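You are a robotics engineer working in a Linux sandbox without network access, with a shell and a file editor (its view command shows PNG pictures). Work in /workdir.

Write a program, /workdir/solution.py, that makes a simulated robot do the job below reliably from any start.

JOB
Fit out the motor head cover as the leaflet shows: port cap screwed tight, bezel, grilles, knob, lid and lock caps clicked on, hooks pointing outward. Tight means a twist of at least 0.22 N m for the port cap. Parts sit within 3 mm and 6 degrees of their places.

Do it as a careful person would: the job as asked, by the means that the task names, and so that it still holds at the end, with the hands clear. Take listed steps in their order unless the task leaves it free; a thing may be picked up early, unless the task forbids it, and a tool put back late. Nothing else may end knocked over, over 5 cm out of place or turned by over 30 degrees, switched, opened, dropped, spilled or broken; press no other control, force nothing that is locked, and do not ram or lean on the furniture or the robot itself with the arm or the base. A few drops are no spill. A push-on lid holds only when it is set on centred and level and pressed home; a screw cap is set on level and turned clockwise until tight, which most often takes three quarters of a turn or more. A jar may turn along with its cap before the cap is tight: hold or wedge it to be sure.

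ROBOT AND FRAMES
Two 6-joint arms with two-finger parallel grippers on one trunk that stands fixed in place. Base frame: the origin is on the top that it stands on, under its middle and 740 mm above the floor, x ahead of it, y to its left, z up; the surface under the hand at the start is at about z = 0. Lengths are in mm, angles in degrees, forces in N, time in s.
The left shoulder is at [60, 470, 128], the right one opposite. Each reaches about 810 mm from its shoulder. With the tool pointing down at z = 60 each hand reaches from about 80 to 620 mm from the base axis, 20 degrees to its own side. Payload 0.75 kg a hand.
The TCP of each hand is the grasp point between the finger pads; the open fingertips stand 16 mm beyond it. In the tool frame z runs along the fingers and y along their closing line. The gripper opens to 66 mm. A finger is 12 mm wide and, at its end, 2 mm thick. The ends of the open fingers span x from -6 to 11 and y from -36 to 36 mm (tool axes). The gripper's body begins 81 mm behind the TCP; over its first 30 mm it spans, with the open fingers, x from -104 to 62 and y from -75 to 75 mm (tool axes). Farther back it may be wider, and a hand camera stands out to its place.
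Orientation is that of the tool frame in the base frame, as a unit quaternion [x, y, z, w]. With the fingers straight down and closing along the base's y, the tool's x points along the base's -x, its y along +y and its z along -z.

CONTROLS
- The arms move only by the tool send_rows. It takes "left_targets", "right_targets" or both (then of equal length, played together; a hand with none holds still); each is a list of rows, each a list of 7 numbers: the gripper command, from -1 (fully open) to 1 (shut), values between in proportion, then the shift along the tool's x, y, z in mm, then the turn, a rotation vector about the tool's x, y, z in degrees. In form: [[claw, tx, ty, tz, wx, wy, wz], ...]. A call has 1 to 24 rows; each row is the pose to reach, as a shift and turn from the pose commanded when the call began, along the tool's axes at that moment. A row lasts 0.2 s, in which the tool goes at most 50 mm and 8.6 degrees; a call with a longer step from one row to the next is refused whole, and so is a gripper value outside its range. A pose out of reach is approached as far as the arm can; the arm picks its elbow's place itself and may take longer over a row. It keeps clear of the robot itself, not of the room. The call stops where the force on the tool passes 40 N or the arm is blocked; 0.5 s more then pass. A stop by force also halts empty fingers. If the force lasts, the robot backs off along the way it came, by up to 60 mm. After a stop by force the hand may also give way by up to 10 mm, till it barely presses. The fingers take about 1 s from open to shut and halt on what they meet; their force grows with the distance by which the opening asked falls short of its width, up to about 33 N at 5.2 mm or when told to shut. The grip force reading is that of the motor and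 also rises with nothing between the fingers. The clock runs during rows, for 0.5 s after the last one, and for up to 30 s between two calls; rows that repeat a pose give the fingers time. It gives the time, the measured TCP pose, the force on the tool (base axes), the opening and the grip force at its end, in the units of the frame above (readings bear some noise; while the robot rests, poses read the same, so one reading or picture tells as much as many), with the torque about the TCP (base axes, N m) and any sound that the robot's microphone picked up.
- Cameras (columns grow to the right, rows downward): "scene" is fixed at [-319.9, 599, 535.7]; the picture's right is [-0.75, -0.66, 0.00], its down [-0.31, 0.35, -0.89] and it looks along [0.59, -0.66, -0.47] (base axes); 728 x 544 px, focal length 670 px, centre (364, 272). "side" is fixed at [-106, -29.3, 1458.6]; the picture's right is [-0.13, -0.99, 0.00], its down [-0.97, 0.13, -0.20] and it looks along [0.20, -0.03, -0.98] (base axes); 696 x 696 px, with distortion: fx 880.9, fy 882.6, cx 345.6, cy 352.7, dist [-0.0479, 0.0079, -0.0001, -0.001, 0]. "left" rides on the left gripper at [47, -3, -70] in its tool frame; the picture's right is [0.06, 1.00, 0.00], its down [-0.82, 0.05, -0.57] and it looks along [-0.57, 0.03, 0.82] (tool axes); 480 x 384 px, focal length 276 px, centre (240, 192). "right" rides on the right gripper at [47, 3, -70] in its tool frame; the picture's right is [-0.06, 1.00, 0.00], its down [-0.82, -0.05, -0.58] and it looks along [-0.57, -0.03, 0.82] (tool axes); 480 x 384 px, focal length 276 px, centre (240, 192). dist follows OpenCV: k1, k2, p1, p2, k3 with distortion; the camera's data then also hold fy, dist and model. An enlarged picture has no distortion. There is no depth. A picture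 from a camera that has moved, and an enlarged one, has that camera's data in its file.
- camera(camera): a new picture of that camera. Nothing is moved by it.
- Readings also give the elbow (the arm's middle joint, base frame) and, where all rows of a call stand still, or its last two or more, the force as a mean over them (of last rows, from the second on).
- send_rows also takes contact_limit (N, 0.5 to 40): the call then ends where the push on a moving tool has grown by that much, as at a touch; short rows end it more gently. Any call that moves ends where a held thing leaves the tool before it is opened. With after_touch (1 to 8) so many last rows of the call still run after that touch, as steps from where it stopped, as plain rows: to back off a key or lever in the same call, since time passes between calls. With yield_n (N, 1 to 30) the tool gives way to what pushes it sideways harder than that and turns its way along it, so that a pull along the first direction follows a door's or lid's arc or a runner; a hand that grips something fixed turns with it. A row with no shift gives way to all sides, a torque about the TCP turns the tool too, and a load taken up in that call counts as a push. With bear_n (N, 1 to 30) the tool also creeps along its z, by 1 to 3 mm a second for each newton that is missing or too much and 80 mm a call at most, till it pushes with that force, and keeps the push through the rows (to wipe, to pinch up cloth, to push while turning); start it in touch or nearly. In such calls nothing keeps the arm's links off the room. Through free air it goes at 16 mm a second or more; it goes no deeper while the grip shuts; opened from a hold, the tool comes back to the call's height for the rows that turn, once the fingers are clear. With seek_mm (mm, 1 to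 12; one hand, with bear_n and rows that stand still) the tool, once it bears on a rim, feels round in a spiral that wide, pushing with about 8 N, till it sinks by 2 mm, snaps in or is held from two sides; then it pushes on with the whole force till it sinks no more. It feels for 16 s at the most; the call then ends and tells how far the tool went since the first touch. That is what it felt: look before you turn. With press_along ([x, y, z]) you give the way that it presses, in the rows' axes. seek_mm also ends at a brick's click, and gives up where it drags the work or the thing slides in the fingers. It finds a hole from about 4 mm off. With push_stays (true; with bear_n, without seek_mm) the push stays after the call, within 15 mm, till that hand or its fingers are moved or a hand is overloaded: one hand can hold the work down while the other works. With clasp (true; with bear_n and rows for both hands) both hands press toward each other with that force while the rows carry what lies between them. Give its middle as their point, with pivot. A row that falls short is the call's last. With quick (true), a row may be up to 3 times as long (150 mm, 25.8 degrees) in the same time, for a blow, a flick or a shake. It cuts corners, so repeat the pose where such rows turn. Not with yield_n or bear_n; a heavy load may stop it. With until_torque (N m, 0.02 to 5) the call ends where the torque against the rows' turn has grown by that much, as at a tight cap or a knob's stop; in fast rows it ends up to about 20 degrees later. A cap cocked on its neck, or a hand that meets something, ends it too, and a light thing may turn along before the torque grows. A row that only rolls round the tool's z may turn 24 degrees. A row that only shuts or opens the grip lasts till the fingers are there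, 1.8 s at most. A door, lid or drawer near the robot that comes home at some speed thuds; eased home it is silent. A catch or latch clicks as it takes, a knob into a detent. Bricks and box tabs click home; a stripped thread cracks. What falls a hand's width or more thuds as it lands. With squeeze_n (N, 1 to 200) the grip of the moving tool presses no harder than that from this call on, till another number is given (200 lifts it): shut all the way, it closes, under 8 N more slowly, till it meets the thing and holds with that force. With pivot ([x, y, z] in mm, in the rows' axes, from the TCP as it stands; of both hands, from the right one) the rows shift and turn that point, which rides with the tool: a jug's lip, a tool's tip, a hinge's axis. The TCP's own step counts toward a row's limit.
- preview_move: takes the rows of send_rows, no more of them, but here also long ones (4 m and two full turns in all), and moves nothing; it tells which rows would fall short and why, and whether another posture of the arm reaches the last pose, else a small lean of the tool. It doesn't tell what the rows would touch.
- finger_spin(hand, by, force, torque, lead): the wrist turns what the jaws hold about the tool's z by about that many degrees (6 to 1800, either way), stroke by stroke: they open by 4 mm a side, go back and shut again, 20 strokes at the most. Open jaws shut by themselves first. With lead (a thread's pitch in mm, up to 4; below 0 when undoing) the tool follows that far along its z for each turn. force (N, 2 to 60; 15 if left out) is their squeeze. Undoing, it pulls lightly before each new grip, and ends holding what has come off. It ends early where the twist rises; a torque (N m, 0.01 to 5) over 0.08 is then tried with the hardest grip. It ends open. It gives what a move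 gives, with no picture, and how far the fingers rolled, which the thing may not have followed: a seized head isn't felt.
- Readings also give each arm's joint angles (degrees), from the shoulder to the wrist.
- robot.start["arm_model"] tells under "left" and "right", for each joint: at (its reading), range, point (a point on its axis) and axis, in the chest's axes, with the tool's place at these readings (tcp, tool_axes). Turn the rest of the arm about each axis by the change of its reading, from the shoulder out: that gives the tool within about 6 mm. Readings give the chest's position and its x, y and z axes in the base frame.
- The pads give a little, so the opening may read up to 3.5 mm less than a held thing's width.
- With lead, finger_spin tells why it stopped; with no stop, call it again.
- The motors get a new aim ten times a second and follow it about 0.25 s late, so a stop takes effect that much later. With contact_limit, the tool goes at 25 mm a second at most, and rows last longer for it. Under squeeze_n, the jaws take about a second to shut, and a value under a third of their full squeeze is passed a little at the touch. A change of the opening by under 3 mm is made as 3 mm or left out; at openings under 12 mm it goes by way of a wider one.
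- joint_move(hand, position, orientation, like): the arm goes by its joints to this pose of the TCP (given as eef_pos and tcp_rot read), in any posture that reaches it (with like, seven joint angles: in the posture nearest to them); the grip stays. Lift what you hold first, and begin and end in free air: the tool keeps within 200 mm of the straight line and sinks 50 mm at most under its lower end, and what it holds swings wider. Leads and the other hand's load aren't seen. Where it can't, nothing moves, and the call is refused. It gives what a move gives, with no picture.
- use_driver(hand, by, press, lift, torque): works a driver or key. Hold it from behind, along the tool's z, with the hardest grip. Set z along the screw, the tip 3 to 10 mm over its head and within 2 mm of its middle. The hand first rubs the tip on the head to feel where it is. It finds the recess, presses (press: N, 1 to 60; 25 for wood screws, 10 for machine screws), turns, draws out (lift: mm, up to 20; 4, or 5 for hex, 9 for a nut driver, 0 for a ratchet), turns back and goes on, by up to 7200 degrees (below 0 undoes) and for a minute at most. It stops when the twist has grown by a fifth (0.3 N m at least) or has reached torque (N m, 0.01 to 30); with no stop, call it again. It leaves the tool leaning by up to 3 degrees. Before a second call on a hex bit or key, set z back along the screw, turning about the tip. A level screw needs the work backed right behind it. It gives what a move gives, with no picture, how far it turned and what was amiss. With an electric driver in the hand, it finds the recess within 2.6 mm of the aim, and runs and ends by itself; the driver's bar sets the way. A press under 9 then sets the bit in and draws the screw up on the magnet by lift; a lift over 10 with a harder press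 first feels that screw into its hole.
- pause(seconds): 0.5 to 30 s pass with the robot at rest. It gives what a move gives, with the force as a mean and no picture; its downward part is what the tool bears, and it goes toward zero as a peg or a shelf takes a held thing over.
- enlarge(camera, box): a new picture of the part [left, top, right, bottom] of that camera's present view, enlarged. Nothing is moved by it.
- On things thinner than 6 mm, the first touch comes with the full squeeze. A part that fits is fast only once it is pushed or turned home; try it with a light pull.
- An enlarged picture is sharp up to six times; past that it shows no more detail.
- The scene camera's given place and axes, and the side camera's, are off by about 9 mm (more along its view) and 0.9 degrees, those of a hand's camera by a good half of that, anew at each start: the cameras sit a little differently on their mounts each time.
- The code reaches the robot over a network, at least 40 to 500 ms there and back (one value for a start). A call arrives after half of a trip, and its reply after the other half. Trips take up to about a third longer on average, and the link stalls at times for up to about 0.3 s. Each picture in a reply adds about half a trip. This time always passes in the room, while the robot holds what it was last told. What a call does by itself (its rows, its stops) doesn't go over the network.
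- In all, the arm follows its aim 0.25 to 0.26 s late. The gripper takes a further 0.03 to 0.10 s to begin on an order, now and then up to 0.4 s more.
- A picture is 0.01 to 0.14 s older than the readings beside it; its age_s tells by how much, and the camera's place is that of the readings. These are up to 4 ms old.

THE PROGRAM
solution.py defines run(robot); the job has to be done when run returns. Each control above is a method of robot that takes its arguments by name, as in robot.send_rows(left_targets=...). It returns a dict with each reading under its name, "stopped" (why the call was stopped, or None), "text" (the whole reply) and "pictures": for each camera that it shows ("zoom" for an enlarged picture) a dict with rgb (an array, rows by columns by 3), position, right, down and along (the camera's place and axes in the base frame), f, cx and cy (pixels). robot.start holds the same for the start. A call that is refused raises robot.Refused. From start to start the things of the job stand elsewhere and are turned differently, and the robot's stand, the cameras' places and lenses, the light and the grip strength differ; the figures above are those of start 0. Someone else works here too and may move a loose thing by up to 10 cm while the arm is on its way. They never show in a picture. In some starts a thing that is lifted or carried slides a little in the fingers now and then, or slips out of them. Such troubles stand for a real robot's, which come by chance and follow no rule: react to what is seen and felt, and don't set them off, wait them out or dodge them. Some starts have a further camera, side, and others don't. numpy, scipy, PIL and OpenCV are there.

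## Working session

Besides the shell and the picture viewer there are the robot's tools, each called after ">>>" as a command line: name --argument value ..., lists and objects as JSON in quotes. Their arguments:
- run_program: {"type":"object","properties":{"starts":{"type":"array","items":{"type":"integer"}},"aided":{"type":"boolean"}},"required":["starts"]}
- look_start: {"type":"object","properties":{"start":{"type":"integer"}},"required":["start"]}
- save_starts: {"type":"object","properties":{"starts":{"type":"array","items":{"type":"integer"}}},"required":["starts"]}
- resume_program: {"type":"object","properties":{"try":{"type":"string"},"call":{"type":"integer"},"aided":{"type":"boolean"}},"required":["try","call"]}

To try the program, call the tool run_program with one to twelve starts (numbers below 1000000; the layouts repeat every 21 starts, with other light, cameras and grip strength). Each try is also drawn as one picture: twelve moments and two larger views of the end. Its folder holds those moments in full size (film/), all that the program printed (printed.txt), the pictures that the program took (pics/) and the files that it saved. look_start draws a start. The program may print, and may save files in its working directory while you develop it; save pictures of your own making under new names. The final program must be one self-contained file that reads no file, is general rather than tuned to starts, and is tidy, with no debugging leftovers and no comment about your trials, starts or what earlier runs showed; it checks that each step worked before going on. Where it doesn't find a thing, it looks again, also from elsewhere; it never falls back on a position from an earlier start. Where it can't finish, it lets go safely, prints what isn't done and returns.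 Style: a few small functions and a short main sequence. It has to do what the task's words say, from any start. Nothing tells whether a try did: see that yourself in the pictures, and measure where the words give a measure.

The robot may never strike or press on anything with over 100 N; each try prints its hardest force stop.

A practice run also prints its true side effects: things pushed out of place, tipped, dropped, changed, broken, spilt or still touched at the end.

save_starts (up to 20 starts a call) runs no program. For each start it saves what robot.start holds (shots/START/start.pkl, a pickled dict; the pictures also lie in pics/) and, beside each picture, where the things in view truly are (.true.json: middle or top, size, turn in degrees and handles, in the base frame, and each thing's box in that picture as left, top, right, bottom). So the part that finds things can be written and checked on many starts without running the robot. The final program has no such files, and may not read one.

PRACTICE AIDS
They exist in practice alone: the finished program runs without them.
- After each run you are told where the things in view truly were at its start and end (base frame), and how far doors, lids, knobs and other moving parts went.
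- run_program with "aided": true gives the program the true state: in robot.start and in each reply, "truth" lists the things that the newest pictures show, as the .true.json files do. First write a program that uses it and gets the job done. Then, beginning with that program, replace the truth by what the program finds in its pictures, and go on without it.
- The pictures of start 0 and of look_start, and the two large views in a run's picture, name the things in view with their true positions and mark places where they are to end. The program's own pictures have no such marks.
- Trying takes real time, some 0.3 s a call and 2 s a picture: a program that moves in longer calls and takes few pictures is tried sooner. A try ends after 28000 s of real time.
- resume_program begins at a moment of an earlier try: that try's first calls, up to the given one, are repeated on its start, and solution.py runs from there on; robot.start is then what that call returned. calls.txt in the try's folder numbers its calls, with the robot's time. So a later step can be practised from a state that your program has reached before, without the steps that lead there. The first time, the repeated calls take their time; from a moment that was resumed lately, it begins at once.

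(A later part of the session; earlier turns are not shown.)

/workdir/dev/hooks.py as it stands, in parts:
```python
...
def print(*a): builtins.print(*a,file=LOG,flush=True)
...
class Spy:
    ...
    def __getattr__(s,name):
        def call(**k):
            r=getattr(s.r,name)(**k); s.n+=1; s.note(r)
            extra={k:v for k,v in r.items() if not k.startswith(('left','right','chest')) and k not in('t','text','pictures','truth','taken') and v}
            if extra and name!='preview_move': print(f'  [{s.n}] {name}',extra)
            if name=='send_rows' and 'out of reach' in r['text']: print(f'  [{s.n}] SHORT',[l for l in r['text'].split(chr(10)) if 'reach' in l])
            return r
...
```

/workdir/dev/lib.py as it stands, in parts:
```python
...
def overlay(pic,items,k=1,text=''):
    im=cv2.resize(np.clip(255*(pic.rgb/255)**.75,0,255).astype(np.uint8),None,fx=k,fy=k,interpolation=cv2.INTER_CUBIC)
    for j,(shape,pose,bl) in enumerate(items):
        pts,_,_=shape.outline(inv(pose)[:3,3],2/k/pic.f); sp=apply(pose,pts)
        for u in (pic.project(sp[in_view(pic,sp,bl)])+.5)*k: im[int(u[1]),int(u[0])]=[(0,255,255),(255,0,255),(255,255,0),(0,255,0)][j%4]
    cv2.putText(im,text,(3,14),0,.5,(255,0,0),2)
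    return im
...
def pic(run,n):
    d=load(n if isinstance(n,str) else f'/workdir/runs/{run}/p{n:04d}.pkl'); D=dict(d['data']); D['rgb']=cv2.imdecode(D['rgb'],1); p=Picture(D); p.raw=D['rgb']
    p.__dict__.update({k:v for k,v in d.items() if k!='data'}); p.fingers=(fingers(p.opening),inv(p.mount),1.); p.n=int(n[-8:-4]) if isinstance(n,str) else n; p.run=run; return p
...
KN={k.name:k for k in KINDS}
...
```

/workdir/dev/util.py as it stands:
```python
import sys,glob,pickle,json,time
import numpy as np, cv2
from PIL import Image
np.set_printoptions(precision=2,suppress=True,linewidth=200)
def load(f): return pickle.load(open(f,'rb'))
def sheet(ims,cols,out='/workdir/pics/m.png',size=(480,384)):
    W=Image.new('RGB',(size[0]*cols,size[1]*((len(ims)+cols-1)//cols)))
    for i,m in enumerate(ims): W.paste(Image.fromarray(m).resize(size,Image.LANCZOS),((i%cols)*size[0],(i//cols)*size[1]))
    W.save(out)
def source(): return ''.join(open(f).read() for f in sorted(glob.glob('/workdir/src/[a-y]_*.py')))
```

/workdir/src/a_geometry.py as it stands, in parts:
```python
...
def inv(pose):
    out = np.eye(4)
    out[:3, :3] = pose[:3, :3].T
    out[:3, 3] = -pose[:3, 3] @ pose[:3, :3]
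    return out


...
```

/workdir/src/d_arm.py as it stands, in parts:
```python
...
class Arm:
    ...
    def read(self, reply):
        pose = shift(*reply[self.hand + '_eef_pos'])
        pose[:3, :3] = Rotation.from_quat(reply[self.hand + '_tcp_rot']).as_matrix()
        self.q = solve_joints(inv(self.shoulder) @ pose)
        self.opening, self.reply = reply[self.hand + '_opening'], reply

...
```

View /workdir/runs/012_start6/film.png

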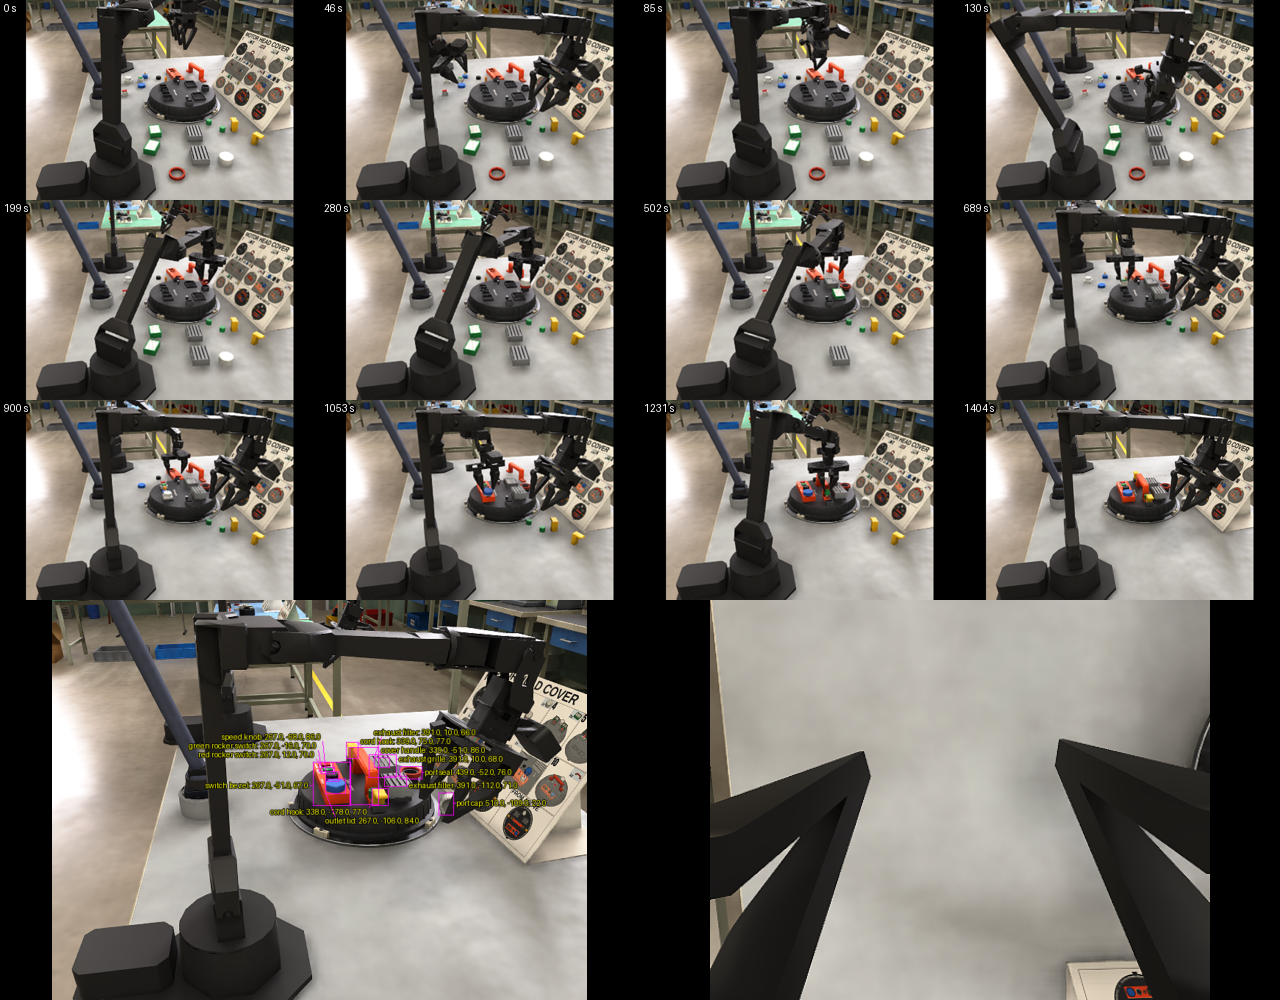

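```bash
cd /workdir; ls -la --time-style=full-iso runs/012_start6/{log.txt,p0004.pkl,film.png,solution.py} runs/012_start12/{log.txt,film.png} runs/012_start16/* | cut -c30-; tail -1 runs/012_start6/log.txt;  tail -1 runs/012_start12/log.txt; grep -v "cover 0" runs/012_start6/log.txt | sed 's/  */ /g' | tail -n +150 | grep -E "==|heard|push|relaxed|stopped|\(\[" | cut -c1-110
```

```text
564 1970-01-01 00:00:00.000000000 +0000 runs/012_start12/film.png
198 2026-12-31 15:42:54.061706494 +0000 runs/012_start12/log.txt
689 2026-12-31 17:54:43.657995583 +0000 runs/012_start16/log.txt
473 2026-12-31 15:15:15.072146261 +0000 runs/012_start16/models.pkl
442 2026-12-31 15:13:14.669497558 +0000 runs/012_start16/p0004.pkl
245 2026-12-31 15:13:15.947635952 +0000 runs/012_start16/p0006.pkl
250 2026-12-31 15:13:17.006338589 +0000 runs/012_start16/p0008.pkl
867 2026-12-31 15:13:20.773641682 +0000 runs/012_start16/p0012.pkl
893 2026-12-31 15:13:21.829641720 +0000 runs/012_start16/p0014.pkl
382 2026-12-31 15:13:22.845641758 +0000 runs/012_start16/p0016.pkl
319 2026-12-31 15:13:24.985641836 +0000 runs/012_start16/p0018.pkl
719 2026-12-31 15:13:27.869228321 +0000 runs/012_start16/p0020.pkl
509 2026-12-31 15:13:30.094256569 +0000 runs/012_start16/p0022.pkl
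874 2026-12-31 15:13:33.644692117 +0000 runs/012_start16/p0024.pkl
747 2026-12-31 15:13:36.435410231 +0000 runs/012_start16/p0026.pkl
721 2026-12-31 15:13:39.490643199 +0000 runs/012_start16/p0028.pkl
045 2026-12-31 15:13:42.277963782 +0000 runs/012_start16/p0030.pkl
667 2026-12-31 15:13:44.759508394 +0000 runs/012_start16/p0032.pkl
820 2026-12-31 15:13:46.872210729 +0000 runs/012_start16/p0034.pkl
555 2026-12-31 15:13:49.473351534 +0000 runs/012_start16/p0037.pkl
476 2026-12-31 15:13:50.890329919 +0000 runs/012_start16/p0039.pkl
947 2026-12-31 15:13:52.125642828 +0000 runs/012_start16/p0041.pkl
185 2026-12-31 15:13:53.812581495 +0000 runs/012_start16/p0043.pkl
945 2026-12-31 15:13:55.509161964 +0000 runs/012_start16/p0045.pkl
587 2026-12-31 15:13:57.313643017 +0000 runs/012_start16/p0047.pkl
028 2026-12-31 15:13:59.061431642 +0000 runs/012_start16/p0049.pkl
442 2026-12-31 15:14:00.640098218 +0000 runs/012_start16/p0051.pkl
767 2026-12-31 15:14:03.852383196 +0000 runs/012_start16/p0053.pkl
873 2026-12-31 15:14:05.493818099 +0000 runs/012_start16/p0055.pkl
895 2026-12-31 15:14:09.410838085 +0000 runs/012_start16/p0058.pkl
487 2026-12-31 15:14:12.751198606 +0000 runs/012_start16/p0060.pkl
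347 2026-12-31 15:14:16.551628800 +0000 runs/012_start16/p0062.pkl
393 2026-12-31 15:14:21.173082554 +0000 runs/012_start16/p0065.pkl
333 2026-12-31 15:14:24.585644014 +0000 runs/012_start16/p0067.pkl
459 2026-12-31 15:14:26.493241067 +0000 runs/012_start16/p0069.pkl
946 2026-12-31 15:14:28.828794708 +0000 runs/012_start16/p0071.pkl
972 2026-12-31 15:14:32.009166228 +0000 runs/012_start16/p0073.pkl
739 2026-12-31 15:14:34.967819482 +0000 runs/012_start16/p0075.pkl
595 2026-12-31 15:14:37.622795264 +0000 runs/012_start16/p0078.pkl
469 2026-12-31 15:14:39.180082581 +0000 runs/012_start16/p0080.pkl
560 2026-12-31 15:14:40.384948609 +0000 runs/012_start16/p0082.pkl
202 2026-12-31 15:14:41.866890451 +0000 runs/012_start16/p0084.pkl
955 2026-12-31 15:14:43.471086515 +0000 runs/012_start16/p0086.pkl
062 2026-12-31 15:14:45.076163879 +0000 runs/012_start16/p0088.pkl
050 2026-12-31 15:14:46.581116530 +0000 runs/012_start16/p0090.pkl
225 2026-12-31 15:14:47.905007311 +0000 runs/012_start16/p0092.pkl
221 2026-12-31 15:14:49.119658108 +0000 runs/012_start16/p0094.pkl
279 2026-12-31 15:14:50.588950791 +0000 runs/012_start16/p0096.pkl
729 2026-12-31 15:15:26.129922452 +0000 runs/012_start16/p0099.pkl
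566 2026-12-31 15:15:30.271964315 +0000 runs/012_start16/p0104.pkl
911 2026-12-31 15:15:32.693622391 +0000 runs/012_start16/p0107.pkl
144 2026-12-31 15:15:33.876091271 +0000 runs/012_start16/p0109.pkl
442 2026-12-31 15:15:35.375014451 +0000 runs/012_start16/p0111.pkl
362 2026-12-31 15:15:37.531865763 +0000 runs/012_start16/p0114.pkl
065 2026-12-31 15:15:38.824236296 +0000 runs/012_start16/p0116.pkl
176 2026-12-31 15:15:40.495899876 +0000 runs/012_start16/p0118.pkl
706 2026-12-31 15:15:42.894231303 +0000 runs/012_start16/p0121.pkl
692 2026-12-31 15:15:44.201736205 +0000 runs/012_start16/p0123.pkl
397 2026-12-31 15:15:45.811831749 +0000 runs/012_start16/p0125.pkl
776 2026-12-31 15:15:48.369160687 +0000 runs/012_start16/p0128.pkl
353 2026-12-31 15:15:49.721562156 +0000 runs/012_start16/p0130.pkl
633 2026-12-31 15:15:51.396491436 +0000 runs/012_start16/p0132.pkl
716 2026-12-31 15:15:53.863905229 +0000 runs/012_start16/p0135.pkl
446 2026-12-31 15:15:55.445647335 +0000 runs/012_start16/p0137.pkl
608 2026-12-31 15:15:57.484147453 +0000 runs/012_start16/p0139.pkl
299 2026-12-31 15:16:00.049989441 +0000 runs/012_start16/p0142.pkl
082 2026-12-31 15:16:01.598270218 +0000 runs/012_start16/p0144.pkl
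609 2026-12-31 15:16:03.249220940 +0000 runs/012_start16/p0146.pkl
601 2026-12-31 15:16:05.933802800 +0000 runs/012_start16/p0149.pkl
003 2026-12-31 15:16:07.545358754 +0000 runs/012_start16/p0151.pkl
692 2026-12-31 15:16:09.250336622 +0000 runs/012_start16/p0153.pkl
661 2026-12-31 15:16:11.809235850 +0000 runs/012_start16/p0156.pkl
118 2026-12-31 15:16:13.131391771 +0000 runs/012_start16/p0158.pkl
687 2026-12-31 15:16:14.749648041 +0000 runs/012_start16/p0160.pkl
016 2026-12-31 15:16:17.019517579 +0000 runs/012_start16/p0163.pkl
183 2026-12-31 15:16:18.344087740 +0000 runs/012_start16/p0165.pkl
510 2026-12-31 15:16:19.916247706 +0000 runs/012_start16/p0167.pkl
985 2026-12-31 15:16:22.244452528 +0000 runs/012_start16/p0170.pkl
773 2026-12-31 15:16:23.567598149 +0000 runs/012_start16/p0172.pkl
650 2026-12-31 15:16:25.117648419 +0000 runs/012_start16/p0174.pkl
848 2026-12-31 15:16:27.473097966 +0000 runs/012_start16/p0177.pkl
859 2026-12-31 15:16:28.685648550 +0000 runs/012_start16/p0179.pkl
651 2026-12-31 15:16:30.228560812 +0000 runs/012_start16/p0181.pkl
161 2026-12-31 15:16:32.759991691 +0000 runs/012_start16/p0184.pkl
361 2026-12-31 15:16:34.123347190 +0000 runs/012_start16/p0186.pkl
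116 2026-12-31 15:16:35.741682013 +0000 runs/012_start16/p0188.pkl
355 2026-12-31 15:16:37.980762390 +0000 runs/012_start16/p0191.pkl
077 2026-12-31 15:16:39.277916082 +0000 runs/012_start16/p0193.pkl
448 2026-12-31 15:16:40.775239813 +0000 runs/012_start16/p0195.pkl
669 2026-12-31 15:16:43.089649076 +0000 runs/012_start16/p0198.pkl
598 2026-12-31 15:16:44.378760568 +0000 runs/012_start16/p0200.pkl
514 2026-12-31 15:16:45.992319382 +0000 runs/012_start16/p0202.pkl
486 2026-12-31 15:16:48.338300152 +0000 runs/012_start16/p0205.pkl
716 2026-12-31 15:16:49.669068423 +0000 runs/012_start16/p0207.pkl
269 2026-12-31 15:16:51.234090740 +0000 runs/012_start16/p0209.pkl
299 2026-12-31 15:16:53.712749792 +0000 runs/012_start16/p0212.pkl
611 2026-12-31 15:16:55.044273623 +0000 runs/012_start16/p0214.pkl
966 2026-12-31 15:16:56.589300451 +0000 runs/012_start16/p0216.pkl
438 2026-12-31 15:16:58.876918514 +0000 runs/012_start16/p0219.pkl
813 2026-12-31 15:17:00.205495085 +0000 runs/012_start16/p0221.pkl
606 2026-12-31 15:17:01.726211684 +0000 runs/012_start16/p0223.pkl
455 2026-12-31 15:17:03.921396614 +0000 runs/012_start16/p0226.pkl
480 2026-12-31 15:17:05.267306113 +0000 runs/012_start16/p0228.pkl
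607 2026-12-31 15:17:06.797099162 +0000 runs/012_start16/p0230.pkl
031 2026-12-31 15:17:09.229346677 +0000 runs/012_start16/p0233.pkl
807 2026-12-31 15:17:10.559746638 +0000 runs/012_start16/p0235.pkl
728 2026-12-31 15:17:12.182247761 +0000 runs/012_start16/p0237.pkl
667 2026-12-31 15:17:14.813650236 +0000 runs/012_start16/p0240.pkl
172 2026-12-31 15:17:16.134951116 +0000 runs/012_start16/p0242.pkl
324 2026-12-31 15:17:17.841564224 +0000 runs/012_start16/p0244.pkl
407 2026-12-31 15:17:20.094786530 +0000 runs/012_start16/p0247.pkl
492 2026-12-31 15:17:21.461448908 +0000 runs/012_start16/p0249.pkl
341 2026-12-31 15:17:23.193096465 +0000 runs/012_start16/p0251.pkl
168 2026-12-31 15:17:25.374018645 +0000 runs/012_start16/p0254.pkl
836 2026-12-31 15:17:26.737206414 +0000 runs/012_start16/p0256.pkl
456 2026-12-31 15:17:28.282913171 +0000 runs/012_start16/p0258.pkl
901 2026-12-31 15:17:30.706744287 +0000 runs/012_start16/p0261.pkl
130 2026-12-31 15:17:32.029246138 +0000 runs/012_start16/p0263.pkl
489 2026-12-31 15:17:33.638715682 +0000 runs/012_start16/p0265.pkl
968 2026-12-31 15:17:36.169651016 +0000 runs/012_start16/p0268.pkl
504 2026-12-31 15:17:37.465786054 +0000 runs/012_start16/p0270.pkl
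557 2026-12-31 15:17:39.168038733 +0000 runs/012_start16/p0272.pkl
851 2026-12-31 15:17:41.662329954 +0000 runs/012_start16/p0275.pkl
944 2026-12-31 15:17:43.031708382 +0000 runs/012_start16/p0277.pkl
887 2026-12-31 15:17:45.042726852 +0000 runs/012_start16/p0279.pkl
380 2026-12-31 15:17:47.477651430 +0000 runs/012_start16/p0282.pkl
882 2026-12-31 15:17:48.793178429 +0000 runs/012_start16/p0284.pkl
645 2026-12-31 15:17:50.572935343 +0000 runs/012_start16/p0286.pkl
039 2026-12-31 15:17:53.015622857 +0000 runs/012_start16/p0289.pkl
356 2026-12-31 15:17:54.331127709 +0000 runs/012_start16/p0291.pkl
461 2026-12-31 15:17:55.914287015 +0000 runs/012_start16/p0293.pkl
627 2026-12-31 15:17:58.169446000 +0000 runs/012_start16/p0296.pkl
885 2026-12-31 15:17:59.520254980 +0000 runs/012_start16/p0298.pkl
590 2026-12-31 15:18:00.932983385 +0000 runs/012_start16/p0300.pkl
795 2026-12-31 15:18:02.953083315 +0000 runs/012_start16/p0303.pkl
184 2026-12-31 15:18:04.140920224 +0000 runs/012_start16/p0305.pkl
516 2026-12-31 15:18:05.639419415 +0000 runs/012_start16/p0307.pkl
684 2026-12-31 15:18:07.860860192 +0000 runs/012_start16/p0310.pkl
255 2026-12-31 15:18:09.137111856 +0000 runs/012_start16/p0312.pkl
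603 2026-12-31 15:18:10.693108744 +0000 runs/012_start16/p0314.pkl
297 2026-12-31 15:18:13.038166924 +0000 runs/012_start16/p0317.pkl
649 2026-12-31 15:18:14.379287484 +0000 runs/012_start16/p0319.pkl
938 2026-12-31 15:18:15.926925622 +0000 runs/012_start16/p0321.pkl
000 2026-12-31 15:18:18.212493725 +0000 runs/012_start16/p0324.pkl
331 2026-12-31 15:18:19.441922682 +0000 runs/012_start16/p0326.pkl
551 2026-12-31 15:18:21.029104248 +0000 runs/012_start16/p0328.pkl
512 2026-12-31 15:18:23.371860938 +0000 runs/012_start16/p0331.pkl
254 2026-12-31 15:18:24.649652788 +0000 runs/012_start16/p0333.pkl
658 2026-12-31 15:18:26.286378384 +0000 runs/012_start16/p0335.pkl
980 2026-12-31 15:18:28.758616207 +0000 runs/012_start16/p0338.pkl
332 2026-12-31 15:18:30.207427710 +0000 runs/012_start16/p0340.pkl
169 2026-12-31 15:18:31.882049461 +0000 runs/012_start16/p0342.pkl
562 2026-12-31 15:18:34.327592455 +0000 runs/012_start16/p0345.pkl
574 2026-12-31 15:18:35.591318920 +0000 runs/012_start16/p0347.pkl
644 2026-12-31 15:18:37.142842907 +0000 runs/012_start16/p0349.pkl
502 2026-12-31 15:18:39.509820986 +0000 runs/012_start16/p0352.pkl
582 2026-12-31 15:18:40.905653382 +0000 runs/012_start16/p0354.pkl
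370 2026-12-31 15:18:42.613425381 +0000 runs/012_start16/p0356.pkl
459 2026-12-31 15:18:45.225653540 +0000 runs/012_start16/p0359.pkl
515 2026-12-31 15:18:46.621479732 +0000 runs/012_start16/p0361.pkl
581 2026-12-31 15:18:48.147585961 +0000 runs/012_start16/p0363.pkl
160 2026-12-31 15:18:50.499492241 +0000 runs/012_start16/p0366.pkl
659 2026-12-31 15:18:51.732012388 +0000 runs/012_start16/p0368.pkl
449 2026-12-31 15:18:53.277788585 +0000 runs/012_start16/p0370.pkl
957 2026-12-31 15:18:55.607703846 +0000 runs/012_start16/p0373.pkl
939 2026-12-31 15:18:57.048571751 +0000 runs/012_start16/p0375.pkl
780 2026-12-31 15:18:58.690688693 +0000 runs/012_start16/p0377.pkl
556 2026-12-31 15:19:01.211700572 +0000 runs/012_start16/p0380.pkl
955 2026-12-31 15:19:02.992221436 +0000 runs/012_start16/p0382.pkl
827 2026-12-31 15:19:04.646867838 +0000 runs/012_start16/p0384.pkl
925 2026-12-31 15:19:07.201832755 +0000 runs/012_start16/p0387.pkl
179 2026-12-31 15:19:08.540414006 +0000 runs/012_start16/p0389.pkl
149 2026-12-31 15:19:10.247014284 +0000 runs/012_start16/p0391.pkl
389 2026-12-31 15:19:12.801839172 +0000 runs/012_start16/p0394.pkl
324 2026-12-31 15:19:14.067338876 +0000 runs/012_start16/p0396.pkl
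798 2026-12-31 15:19:15.628915473 +0000 runs/012_start16/p0398.pkl
963 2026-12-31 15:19:18.068813768 +0000 runs/012_start16/p0401.pkl
567 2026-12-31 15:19:19.449654791 +0000 runs/012_start16/p0403.pkl
533 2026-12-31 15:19:21.077654851 +0000 runs/012_start16/p0405.pkl
129 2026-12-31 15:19:23.771417368 +0000 runs/012_start16/p0408.pkl
382 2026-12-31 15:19:25.161655000 +0000 runs/012_start16/p0410.pkl
414 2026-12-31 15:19:26.868986983 +0000 runs/012_start16/p0412.pkl
987 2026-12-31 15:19:29.229934442 +0000 runs/012_start16/p0415.pkl
721 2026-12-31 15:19:30.669498317 +0000 runs/012_start16/p0417.pkl
721 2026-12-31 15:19:32.572636653 +0000 runs/012_start16/p0419.pkl
590 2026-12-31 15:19:35.002098398 +0000 runs/012_start16/p0422.pkl
184 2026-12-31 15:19:36.419979774 +0000 runs/012_start16/p0424.pkl
013 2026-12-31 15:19:38.133399212 +0000 runs/012_start16/p0426.pkl
698 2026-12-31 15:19:40.520328329 +0000 runs/012_start16/p0429.pkl
409 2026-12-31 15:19:42.025632520 +0000 runs/012_start16/p0431.pkl
717 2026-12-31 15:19:43.634330434 +0000 runs/012_start16/p0433.pkl
245 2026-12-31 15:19:45.977655761 +0000 runs/012_start16/p0436.pkl
688 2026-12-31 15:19:47.400838419 +0000 runs/012_start16/p0438.pkl
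467 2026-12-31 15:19:49.066293680 +0000 runs/012_start16/p0440.pkl
105 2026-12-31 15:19:51.544372412 +0000 runs/012_start16/p0443.pkl
116 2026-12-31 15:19:53.048950073 +0000 runs/012_start16/p0445.pkl
226 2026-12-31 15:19:54.732075852 +0000 runs/012_start16/p0447.pkl
681 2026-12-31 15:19:57.096968081 +0000 runs/012_start16/p0450.pkl
091 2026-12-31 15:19:58.428995212 +0000 runs/012_start16/p0452.pkl
448 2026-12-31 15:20:00.201171306 +0000 runs/012_start16/p0454.pkl
073 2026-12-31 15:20:02.931453434 +0000 runs/012_start16/p0457.pkl
875 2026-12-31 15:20:04.441872044 +0000 runs/012_start16/p0459.pkl
491 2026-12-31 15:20:06.217422388 +0000 runs/012_start16/p0461.pkl
166 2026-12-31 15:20:08.619495905 +0000 runs/012_start16/p0464.pkl
091 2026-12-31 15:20:09.911686778 +0000 runs/012_start16/p0466.pkl
380 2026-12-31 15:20:11.545791620 +0000 runs/012_start16/p0468.pkl
408 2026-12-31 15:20:13.907333349 +0000 runs/012_start16/p0471.pkl
942 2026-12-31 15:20:15.411949530 +0000 runs/012_start16/p0473.pkl
713 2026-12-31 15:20:17.157184606 +0000 runs/012_start16/p0475.pkl
905 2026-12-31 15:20:19.611073880 +0000 runs/012_start16/p0478.pkl
289 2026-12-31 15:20:21.161657047 +0000 runs/012_start16/p0480.pkl
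836 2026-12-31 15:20:23.077820163 +0000 runs/012_start16/p0482.pkl
175 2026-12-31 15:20:26.127960811 +0000 runs/012_start16/p0485.pkl
345 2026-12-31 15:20:27.660691660 +0000 runs/012_start16/p0487.pkl
882 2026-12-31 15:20:29.333208620 +0000 runs/012_start16/p0489.pkl
266 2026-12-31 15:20:31.940166885 +0000 runs/012_start16/p0492.pkl
597 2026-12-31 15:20:33.373239439 +0000 runs/012_start16/p0494.pkl
507 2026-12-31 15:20:35.068626348 +0000 runs/012_start16/p0496.pkl
637 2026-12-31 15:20:37.434003097 +0000 runs/012_start16/p0499.pkl
925 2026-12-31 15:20:38.787172647 +0000 runs/012_start16/p0501.pkl
365 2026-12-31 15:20:40.469494966 +0000 runs/012_start16/p0503.pkl
612 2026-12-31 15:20:42.618078398 +0000 runs/012_start16/p0506.pkl
579 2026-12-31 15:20:43.964464948 +0000 runs/012_start16/p0508.pkl
564 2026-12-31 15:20:45.571025322 +0000 runs/012_start16/p0510.pkl
< truncated lines 226-5841 >
...ht.png
95 1970-01-01 00:00:00.000000000 +0000 744_right.json
69 1970-01-01 00:00:00.000000000 +0000 744_right.png
96 1970-01-01 00:00:00.000000000 +0000 746_right.json
19 1970-01-01 00:00:00.000000000 +0000 746_right.png
97 1970-01-01 00:00:00.000000000 +0000 749_right.json
67 1970-01-01 00:00:00.000000000 +0000 749_right.png
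96 1970-01-01 00:00:00.000000000 +0000 751_right.json
37 1970-01-01 00:00:00.000000000 +0000 751_right.png
95 1970-01-01 00:00:00.000000000 +0000 753_right.json
26 1970-01-01 00:00:00.000000000 +0000 753_right.png
98 1970-01-01 00:00:00.000000000 +0000 756_right.json
03 1970-01-01 00:00:00.000000000 +0000 756_right.png
96 1970-01-01 00:00:00.000000000 +0000 758_right.json
57 1970-01-01 00:00:00.000000000 +0000 758_right.png
96 1970-01-01 00:00:00.000000000 +0000 760_right.json
34 1970-01-01 00:00:00.000000000 +0000 760_right.png
98 1970-01-01 00:00:00.000000000 +0000 763_right.json
65 1970-01-01 00:00:00.000000000 +0000 763_right.png
98 1970-01-01 00:00:00.000000000 +0000 765_right.json
19 1970-01-01 00:00:00.000000000 +0000 765_right.png
97 1970-01-01 00:00:00.000000000 +0000 767_right.json
06 1970-01-01 00:00:00.000000000 +0000 767_right.png
96 1970-01-01 00:00:00.000000000 +0000 770_right.json
67 1970-01-01 00:00:00.000000000 +0000 770_right.png
97 1970-01-01 00:00:00.000000000 +0000 772_right.json
79 1970-01-01 00:00:00.000000000 +0000 772_right.png
95 1970-01-01 00:00:00.000000000 +0000 774_right.json
18 1970-01-01 00:00:00.000000000 +0000 774_right.png
96 1970-01-01 00:00:00.000000000 +0000 778_right.json
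11 1970-01-01 00:00:00.000000000 +0000 778_right.png
97 1970-01-01 00:00:00.000000000 +0000 780_right.json
09 1970-01-01 00:00:00.000000000 +0000 780_right.png
97 1970-01-01 00:00:00.000000000 +0000 782_right.json
47 1970-01-01 00:00:00.000000000 +0000 782_right.png
96 1970-01-01 00:00:00.000000000 +0000 785_right.json
48 1970-01-01 00:00:00.000000000 +0000 785_right.png
97 1970-01-01 00:00:00.000000000 +0000 787_right.json
42 1970-01-01 00:00:00.000000000 +0000 787_right.png
98 1970-01-01 00:00:00.000000000 +0000 789_right.json
77 1970-01-01 00:00:00.000000000 +0000 789_right.png
98 1970-01-01 00:00:00.000000000 +0000 792_right.json
00 1970-01-01 00:00:00.000000000 +0000 792_right.png
97 1970-01-01 00:00:00.000000000 +0000 794_right.json
91 1970-01-01 00:00:00.000000000 +0000 794_right.png
97 1970-01-01 00:00:00.000000000 +0000 796_right.json
46 1970-01-01 00:00:00.000000000 +0000 796_right.png
98 1970-01-01 00:00:00.000000000 +0000 799_right.json
31 1970-01-01 00:00:00.000000000 +0000 799_right.png
98 1970-01-01 00:00:00.000000000 +0000 801_right.json
68 1970-01-01 00:00:00.000000000 +0000 801_right.png
98 1970-01-01 00:00:00.000000000 +0000 803_right.json
49 1970-01-01 00:00:00.000000000 +0000 803_right.png
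98 1970-01-01 00:00:00.000000000 +0000 806_right.json
49 1970-01-01 00:00:00.000000000 +0000 806_right.png
96 1970-01-01 00:00:00.000000000 +0000 808_right.json
72 1970-01-01 00:00:00.000000000 +0000 808_right.png
97 1970-01-01 00:00:00.000000000 +0000 810_right.json
48 1970-01-01 00:00:00.000000000 +0000 810_right.png
97 1970-01-01 00:00:00.000000000 +0000 813_right.json
13 1970-01-01 00:00:00.000000000 +0000 813_right.png
97 1970-01-01 00:00:00.000000000 +0000 815_right.json
59 1970-01-01 00:00:00.000000000 +0000 815_right.png
95 1970-01-01 00:00:00.000000000 +0000 817_right.json
54 1970-01-01 00:00:00.000000000 +0000 817_right.png
97 1970-01-01 00:00:00.000000000 +0000 821_right.json
93 1970-01-01 00:00:00.000000000 +0000 821_right.png
97 1970-01-01 00:00:00.000000000 +0000 823_right.json
38 1970-01-01 00:00:00.000000000 +0000 823_right.png
96 1970-01-01 00:00:00.000000000 +0000 825_right.json
47 1970-01-01 00:00:00.000000000 +0000 825_right.png
98 1970-01-01 00:00:00.000000000 +0000 828_right.json
32 1970-01-01 00:00:00.000000000 +0000 828_right.png
96 1970-01-01 00:00:00.000000000 +0000 830_right.json
47 1970-01-01 00:00:00.000000000 +0000 830_right.png
95 1970-01-01 00:00:00.000000000 +0000 832_right.json
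50 1970-01-01 00:00:00.000000000 +0000 832_right.png
98 1970-01-01 00:00:00.000000000 +0000 835_right.json
57 1970-01-01 00:00:00.000000000 +0000 835_right.png
97 1970-01-01 00:00:00.000000000 +0000 837_right.json
41 1970-01-01 00:00:00.000000000 +0000 837_right.png
97 1970-01-01 00:00:00.000000000 +0000 839_right.json
58 1970-01-01 00:00:00.000000000 +0000 839_right.png
97 1970-01-01 00:00:00.000000000 +0000 842_right.json
52 1970-01-01 00:00:00.000000000 +0000 842_right.png
97 1970-01-01 00:00:00.000000000 +0000 844_right.json
67 1970-01-01 00:00:00.000000000 +0000 844_right.png
96 1970-01-01 00:00:00.000000000 +0000 846_right.json
47 1970-01-01 00:00:00.000000000 +0000 846_right.png
97 1970-01-01 00:00:00.000000000 +0000 849_right.json
40 1970-01-01 00:00:00.000000000 +0000 849_right.png
98 1970-01-01 00:00:00.000000000 +0000 851_right.json
76 1970-01-01 00:00:00.000000000 +0000 851_right.png
95 1970-01-01 00:00:00.000000000 +0000 853_right.json
07 1970-01-01 00:00:00.000000000 +0000 853_right.png
96 1970-01-01 00:00:00.000000000 +0000 856_right.json
36 1970-01-01 00:00:00.000000000 +0000 856_right.png
97 1970-01-01 00:00:00.000000000 +0000 858_right.json
96 1970-01-01 00:00:00.000000000 +0000 858_right.png
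98 1970-01-01 00:00:00.000000000 +0000 860_right.json
03 1970-01-01 00:00:00.000000000 +0000 860_right.png
94 1970-01-01 00:00:00.000000000 +0000 864_right.json
65 1970-01-01 00:00:00.000000000 +0000 864_right.png
96 1970-01-01 00:00:00.000000000 +0000 866_right.json
51 1970-01-01 00:00:00.000000000 +0000 866_right.png
96 1970-01-01 00:00:00.000000000 +0000 868_right.json
82 1970-01-01 00:00:00.000000000 +0000 868_right.png
98 1970-01-01 00:00:00.000000000 +0000 871_right.json
66 1970-01-01 00:00:00.000000000 +0000 871_right.png
98 1970-01-01 00:00:00.000000000 +0000 873_right.json
53 1970-01-01 00:00:00.000000000 +0000 873_right.png
97 1970-01-01 00:00:00.000000000 +0000 875_right.json
87 1970-01-01 00:00:00.000000000 +0000 875_right.png
97 1970-01-01 00:00:00.000000000 +0000 878_right.json
58 1970-01-01 00:00:00.000000000 +0000 878_right.png
98 1970-01-01 00:00:00.000000000 +0000 880_right.json
12 1970-01-01 00:00:00.000000000 +0000 880_right.png
96 1970-01-01 00:00:00.000000000 +0000 882_right.json
66 1970-01-01 00:00:00.000000000 +0000 882_right.png
98 1970-01-01 00:00:00.000000000 +0000 885_right.json
39 1970-01-01 00:00:00.000000000 +0000 885_right.png
97 1970-01-01 00:00:00.000000000 +0000 887_right.json
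54 1970-01-01 00:00:00.000000000 +0000 887_right.png
97 1970-01-01 00:00:00.000000000 +0000 889_right.json
72 1970-01-01 00:00:00.000000000 +0000 889_right.png
96 1970-01-01 00:00:00.000000000 +0000 892_right.json
62 1970-01-01 00:00:00.000000000 +0000 892_right.png
98 1970-01-01 00:00:00.000000000 +0000 894_right.json
90 1970-01-01 00:00:00.000000000 +0000 894_right.png
97 1970-01-01 00:00:00.000000000 +0000 896_right.json
82 1970-01-01 00:00:00.000000000 +0000 896_right.png
98 1970-01-01 00:00:00.000000000 +0000 899_right.json
70 1970-01-01 00:00:00.000000000 +0000 899_right.png
97 1970-01-01 00:00:00.000000000 +0000 901_right.json
48 1970-01-01 00:00:00.000000000 +0000 901_right.png
98 1970-01-01 00:00:00.000000000 +0000 903_right.json
80 1970-01-01 00:00:00.000000000 +0000 903_right.png
98 1970-01-01 00:00:00.000000000 +0000 906_right.json
05 1970-01-01 00:00:00.000000000 +0000 906_right.png
96 1970-01-01 00:00:00.000000000 +0000 908_right.json
45 1970-01-01 00:00:00.000000000 +0000 908_right.png
97 1970-01-01 00:00:00.000000000 +0000 910_right.json
89 1970-01-01 00:00:00.000000000 +0000 910_right.png
97 1970-01-01 00:00:00.000000000 +0000 914_right.json
12 1970-01-01 00:00:00.000000000 +0000 914_right.png
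98 1970-01-01 00:00:00.000000000 +0000 916_right.json
91 1970-01-01 00:00:00.000000000 +0000 916_right.png
98 1970-01-01 00:00:00.000000000 +0000 918_right.json
28 1970-01-01 00:00:00.000000000 +0000 918_right.png
96 1970-01-01 00:00:00.000000000 +0000 921_right.json
97 1970-01-01 00:00:00.000000000 +0000 921_right.png
97 1970-01-01 00:00:00.000000000 +0000 923_right.json
11 1970-01-01 00:00:00.000000000 +0000 923_right.png
94 1970-01-01 00:00:00.000000000 +0000 925_right.json
91 1970-01-01 00:00:00.000000000 +0000 925_right.png
96 1970-01-01 00:00:00.000000000 +0000 928_right.json
12 1970-01-01 00:00:00.000000000 +0000 928_right.png
95 1970-01-01 00:00:00.000000000 +0000 930_right.json
70 1970-01-01 00:00:00.000000000 +0000 930_right.png
98 1970-01-01 00:00:00.000000000 +0000 932_right.json
69 1970-01-01 00:00:00.000000000 +0000 932_right.png
98 1970-01-01 00:00:00.000000000 +0000 935_right.json
91 1970-01-01 00:00:00.000000000 +0000 935_right.png
96 1970-01-01 00:00:00.000000000 +0000 937_right.json
82 1970-01-01 00:00:00.000000000 +0000 937_right.png
96 1970-01-01 00:00:00.000000000 +0000 939_right.json
51 1970-01-01 00:00:00.000000000 +0000 939_right.png
98 1970-01-01 00:00:00.000000000 +0000 942_right.json
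54 1970-01-01 00:00:00.000000000 +0000 942_right.png
97 1970-01-01 00:00:00.000000000 +0000 944_right.json
07 1970-01-01 00:00:00.000000000 +0000 944_right.png
96 1970-01-01 00:00:00.000000000 +0000 946_right.json
51 1970-01-01 00:00:00.000000000 +0000 946_right.png
96 1970-01-01 00:00:00.000000000 +0000 949_right.json
67 1970-01-01 00:00:00.000000000 +0000 949_right.png
96 1970-01-01 00:00:00.000000000 +0000 951_right.json
87 1970-01-01 00:00:00.000000000 +0000 951_right.png
97 1970-01-01 00:00:00.000000000 +0000 953_right.json
36 1970-01-01 00:00:00.000000000 +0000 953_right.png
95 1970-01-01 00:00:00.000000000 +0000 956_right.json
64 1970-01-01 00:00:00.000000000 +0000 956_right.png
98 1970-01-01 00:00:00.000000000 +0000 958_right.json
93 1970-01-01 00:00:00.000000000 +0000 958_right.png
97 1970-01-01 00:00:00.000000000 +0000 960_right.json
29 1970-01-01 00:00:00.000000000 +0000 960_right.png
96 1970-01-01 00:00:00.000000000 +0000 964_right.json
42 1970-01-01 00:00:00.000000000 +0000 964_right.png
98 1970-01-01 00:00:00.000000000 +0000 966_right.json
73 1970-01-01 00:00:00.000000000 +0000 966_right.png
95 1970-01-01 00:00:00.000000000 +0000 968_right.json
89 1970-01-01 00:00:00.000000000 +0000 968_right.png
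96 1970-01-01 00:00:00.000000000 +0000 971_right.json
38 1970-01-01 00:00:00.000000000 +0000 971_right.png
98 1970-01-01 00:00:00.000000000 +0000 973_right.json
45 1970-01-01 00:00:00.000000000 +0000 973_right.png
97 1970-01-01 00:00:00.000000000 +0000 975_right.json
26 1970-01-01 00:00:00.000000000 +0000 975_right.png
95 1970-01-01 00:00:00.000000000 +0000 978_right.json
98 1970-01-01 00:00:00.000000000 +0000 978_right.png
96 1970-01-01 00:00:00.000000000 +0000 980_right.json
18 1970-01-01 00:00:00.000000000 +0000 980_right.png
98 1970-01-01 00:00:00.000000000 +0000 982_right.json
13 1970-01-01 00:00:00.000000000 +0000 982_right.png
98 1970-01-01 00:00:00.000000000 +0000 985_right.json
72 1970-01-01 00:00:00.000000000 +0000 985_right.png
94 1970-01-01 00:00:00.000000000 +0000 987_right.json
63 1970-01-01 00:00:00.000000000 +0000 987_right.png
97 1970-01-01 00:00:00.000000000 +0000 989_right.json
10 1970-01-01 00:00:00.000000000 +0000 989_right.png
97 1970-01-01 00:00:00.000000000 +0000 992_right.json
30 1970-01-01 00:00:00.000000000 +0000 992_right.png
97 1970-01-01 00:00:00.000000000 +0000 994_right.json
95 1970-01-01 00:00:00.000000000 +0000 994_right.png
96 1970-01-01 00:00:00.000000000 +0000 996_right.json
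24 1970-01-01 00:00:00.000000000 +0000 996_right.png
98 1970-01-01 00:00:00.000000000 +0000 999_right.json
00 1970-01-01 00:00:00.000000000 +0000 999_right.png
1432.1267881393433
1781.2756185531616
== green switch left lean 0 50 t 646.0 583
 push 6 [-0.18 0.54 7. 0.03 0.25 0.03] [-2.0, 3.8, 2.7]
 push 25 [0.59 2.73 3.49 0.19 0.25 0.04] [2.8, -7.3, 25.3]
 relaxed [ 0.47 0.67 6.24 -4.95 0.21 -0.94]
 [451] seated 0.31 [ 0.09 -0.38 5.67 1.19 0.64 -0.39] [([56.0, 83.0], 0)]
== lens left lean 0 34 t 719.6 649
 push 6 [ 0. -0.38 3.18 0.14 0.03 -0.13] [-1.8, 3.0, 4.9]
 push 25 [ 0.22 -0.36 0.28 0.02 0.03 -0.13] [1.4, -3.7, 26.2]
 relaxed [-2.15 1.02 5.29 1.87 4.39 0.47]
 [482] seated 0.70 [ 0.08 -0.03 4.22 1.07 1.28 -0.39] [([56.0, 80.0], 0)]
== controller left lean 5 50 t 758.7 688
 push 6 [-1.03 -0.41 3.26 0.25 0.18 0.12] [0.2, -0.9, 1.4]
 push 25 [-1.17 0.03 -2.94 0.33 0.1 0.15] [2.7, -7.0, 25.3]
 relaxed [-0.66 -0.72 1.39 0.07 -0.16 0.2 ]
 [534] seated 0.61 [-0.5 -0.62 1.53 0.05 -0.04 0.14] [([56.0, 88.0], 0)]
== outlet left lean 15 58 t 833.5 763
 push 6 [ 1.62 -0.12 0.71 -0.33 -0.17 0.11] [0.2, -0.6, 4.1]
 push 25 [ 1.7 -0.22 -3. -0.33 0.01 -0.01] [-2.9, 7.6, 22.4]
 relaxed [ 1.14 1.2 0.26 0.4 0.32 -1.87]
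 [575] seated 0.39 [ 1.07 0.33 1.04 -0.41 0.2 -0.31] [([56.0, 86.0], 0)]
== bezel left lean 0 66 t 890.8 820
 push 6 [-0.44 0.71 2.84 0.4 0.02 0.07] [1.2, -3.7, 6.1]
 [599] send_rows {'heard': 'snap'}
 push 25 [-0.63 0.15 1.71 0.07 0.01 0.08] [-1.1, 4.8, 25.4]
 relaxed [-0.41 0.32 1.99 0.15 -0.48 0.01]
 [606] seated 0.73 [-0.39 0.48 2.49 0.35 -0.64 0.02] [([56.0, 77.0], 0)]
== knob left lean 10 47 t 930.8 862
 push 6 [-2.06 1.06 6.02 0.41 0.68 0.18] [-0.8, 2.1, 1.0]
 [649] send_rows {'heard': 'snap'}
 push 25 [-1.59 0.06 1.9 0.17 0.59 0.19] [1.6, -4.7, 25.6]
 relaxed [-0.84 0.04 2.19 0.56 1.45 0.3 ]
 [656] seated 0.16 [-0.81 -0.44 1.72 0.98 0.4 0.95] [([78.0, 94.0], 0)]
== lid left lean 15 61 t 999.8 937
 push 6 [-1.19 -0.1 1.9 0.08 0.1 0.11] [-1.4, 3.6, 3.3]
 [699] send_rows {'heard': 'snap'}
 push 25 [-1.35 0.18 -2.37 0.47 0.23 0.02] [0.6, -0.2, 25.3]
 relaxed [-0.65 -0.51 0.84 0.09 -0.15 -0.07]
 [706] seated 0.68 [-0.59 -0.8 0.82 0.08 -0.14 -0.4 ] [([77.0, 91.0], 0)]
== handle left lean 15 46 t 1073.5 1027
 push 6 [-1.18 0.59 5.85 0.55 0.27 -0.18] [-3.3, 2.8, -0.9]
 push 25 [-1.48 0.77 0.34 0.79 0.19 -0.15] [4.5, -6.8, 30.6]
 relaxed [-1.35 1.81 0.96 0.31 0.38 -0.27]
 [741] seated 0.68 [-0.4 0.79 1.41 0.51 -0.69 -0.32] [([56.0, 116.0], 0)]
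== lock cap right lean 5 42 t 579.0 1081
 push 6 [-1.12 -0.17 1.88 0.09 0.6 -0.13] [-3.1, -5.6, 3.3]
 [772] send_rows {'heard': 'snap'}
 push 25 [-1.02 -0.52 -4.02 0.1 0.6 -0.27] [1.4, 3.5, 26.1]
 relaxed [-0.9 -0.04 -4.09 -0.06 0.73 -0.25]
== lock cap right lean 5 42 t 1178.7 1153
 push 6 [ 1.08 -0.56 10.75 0.1 -0.38 -0.23] [-1.1, -0.9, 4.5]
 [823] send_rows {'heard': 'snap'}
 push 25 [-2.59 -0.59 0.64 -0.26 1.22 0.07] [0.1, 1.8, 16.2]
 relaxed [-1.68 -0.19 0.77 1.29 -0.85 0.21]
== hook right lean 15 44 t 1251.1 1263
 push 6 [-0.81 -1.32 15.68 -0.42 0.2 -0.17] [-2.3, -3.7, 7.5]
 push 25 [ 0.83 2.44 -0.71 1.39 -0.77 -0.13] [5.5, 9.2, 24.6]
 relaxed [ 0.63 2.08 0.22 0.9 -0.06 -0.11]
 [885] seated 0.47 [ 0.61 1.36 -0.53 1.03 0. -0.24] [([56.0, 98.0], 0), ([0.0, 42.0], 0)]
== hook right lean 0 44 t 1333.1 1355
 push 6 [ 0.33 0.44 15.3 0.29 -0.24 0.05] [-1.1, -2.6, 5.6]
 push 25 [-0.45 0.67 14.81 0.21 0.01 0.04] [-0.6, 0.4, 27.0]
 relaxed [-0.27 0.97 15.2 0.38 -0.86 -0.02]
 [932] seated 0.41 [-0.68 -0.27 1.74 2.54 -1.59 -0.7 ] [([56.0, 98.0], 0), ([56.0, 98.0], 0)]
```

```bash
cd /workdir
grep -v "cover 0" runs/012_start16/log.txt | sed 's/  */ /g' | head -14 | cut -c1-150
find runs/012_start16 -name 'p[1-9]*.pkl' -delete; find runs/012_start16 -name 'p0[2-9]*.pkl' -delete; rm -rf runs/012_start16/pics; df -h /workdir | tail -1
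python3 - <<'EOF'
s=open('/workdir/dev/hooks.py').read()
s=s.replace("            r=getattr(s.r,name)(**k)","            if time.time()-T0>DATA.get('limit',3600): print('WATCHDOG'); raise SystemExit\n            r=getattr(s.r,name)(**k)")
open('/workdir/dev/hooks.py','w').write(s)
EOF
cat > dev/show.py <<'EOF'
from lib import *
# show.py run:n,n,n ...   (overlay of the things as believed before the look with -o)
ims=[]; O='-o' in sys.argv
for a in sys.argv[1:]:
    if a=='-o': continue
    R,ns=a.split(':'); R=R.replace('_','_start')
    for n in ns.split(','):
        p=pic(R,int(n)); ims.append(overlay(p,[(KN[k].shape,inv(p.pose)@T,[p.fingers]) for k,T,_ in p.things if O and (inv(p.pose)@T)[2,3]>40],1,f'{R} {n}'))
sheet(ims,min(4,len(ims)),size=(400,320))
EOF
cd dev; python3 show.py 012_16:99,104,107,109 012_6:102,106,138,142,148,153,204,216,281,283,362,364
```

```text
found 19
== seal right lean 5 66 t 136.1 124
 [99] seen 0.49 [ 0.04 1.38 -1.94 0.12 -0.01 -0. ]
 [100] SHORT ["right hand out of reach, approached as far as the arm can: row 1 (row 1: the arm would meet the robot's body; short by 11.0 mm and 0.0 
g.pose@grasp); print(' over',err(arm,over@thing.pose@grasp))
 ~~~~~~~~~~^^^^^^^^^^^^^^^^^^^^^^^^^^^^^^^^^^^^^^^^^^
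 File "solution.py", line 581, in follow
 self.send(self.aims_along(path), **options)
 ~~~~~~~~~^^^^^^^^^^^^^^^^^^^^^^^^^^^^^^^^^^
 File "solution.py", line 558, in send
 raise Trouble(self.reply['stopped'] or 'a move fell short')
<run_path>.Trouble: a move fell short

== port cap right lean 5 65 t 160.7 136
/dev/vda        252G  2.8G   79G   4% /
```

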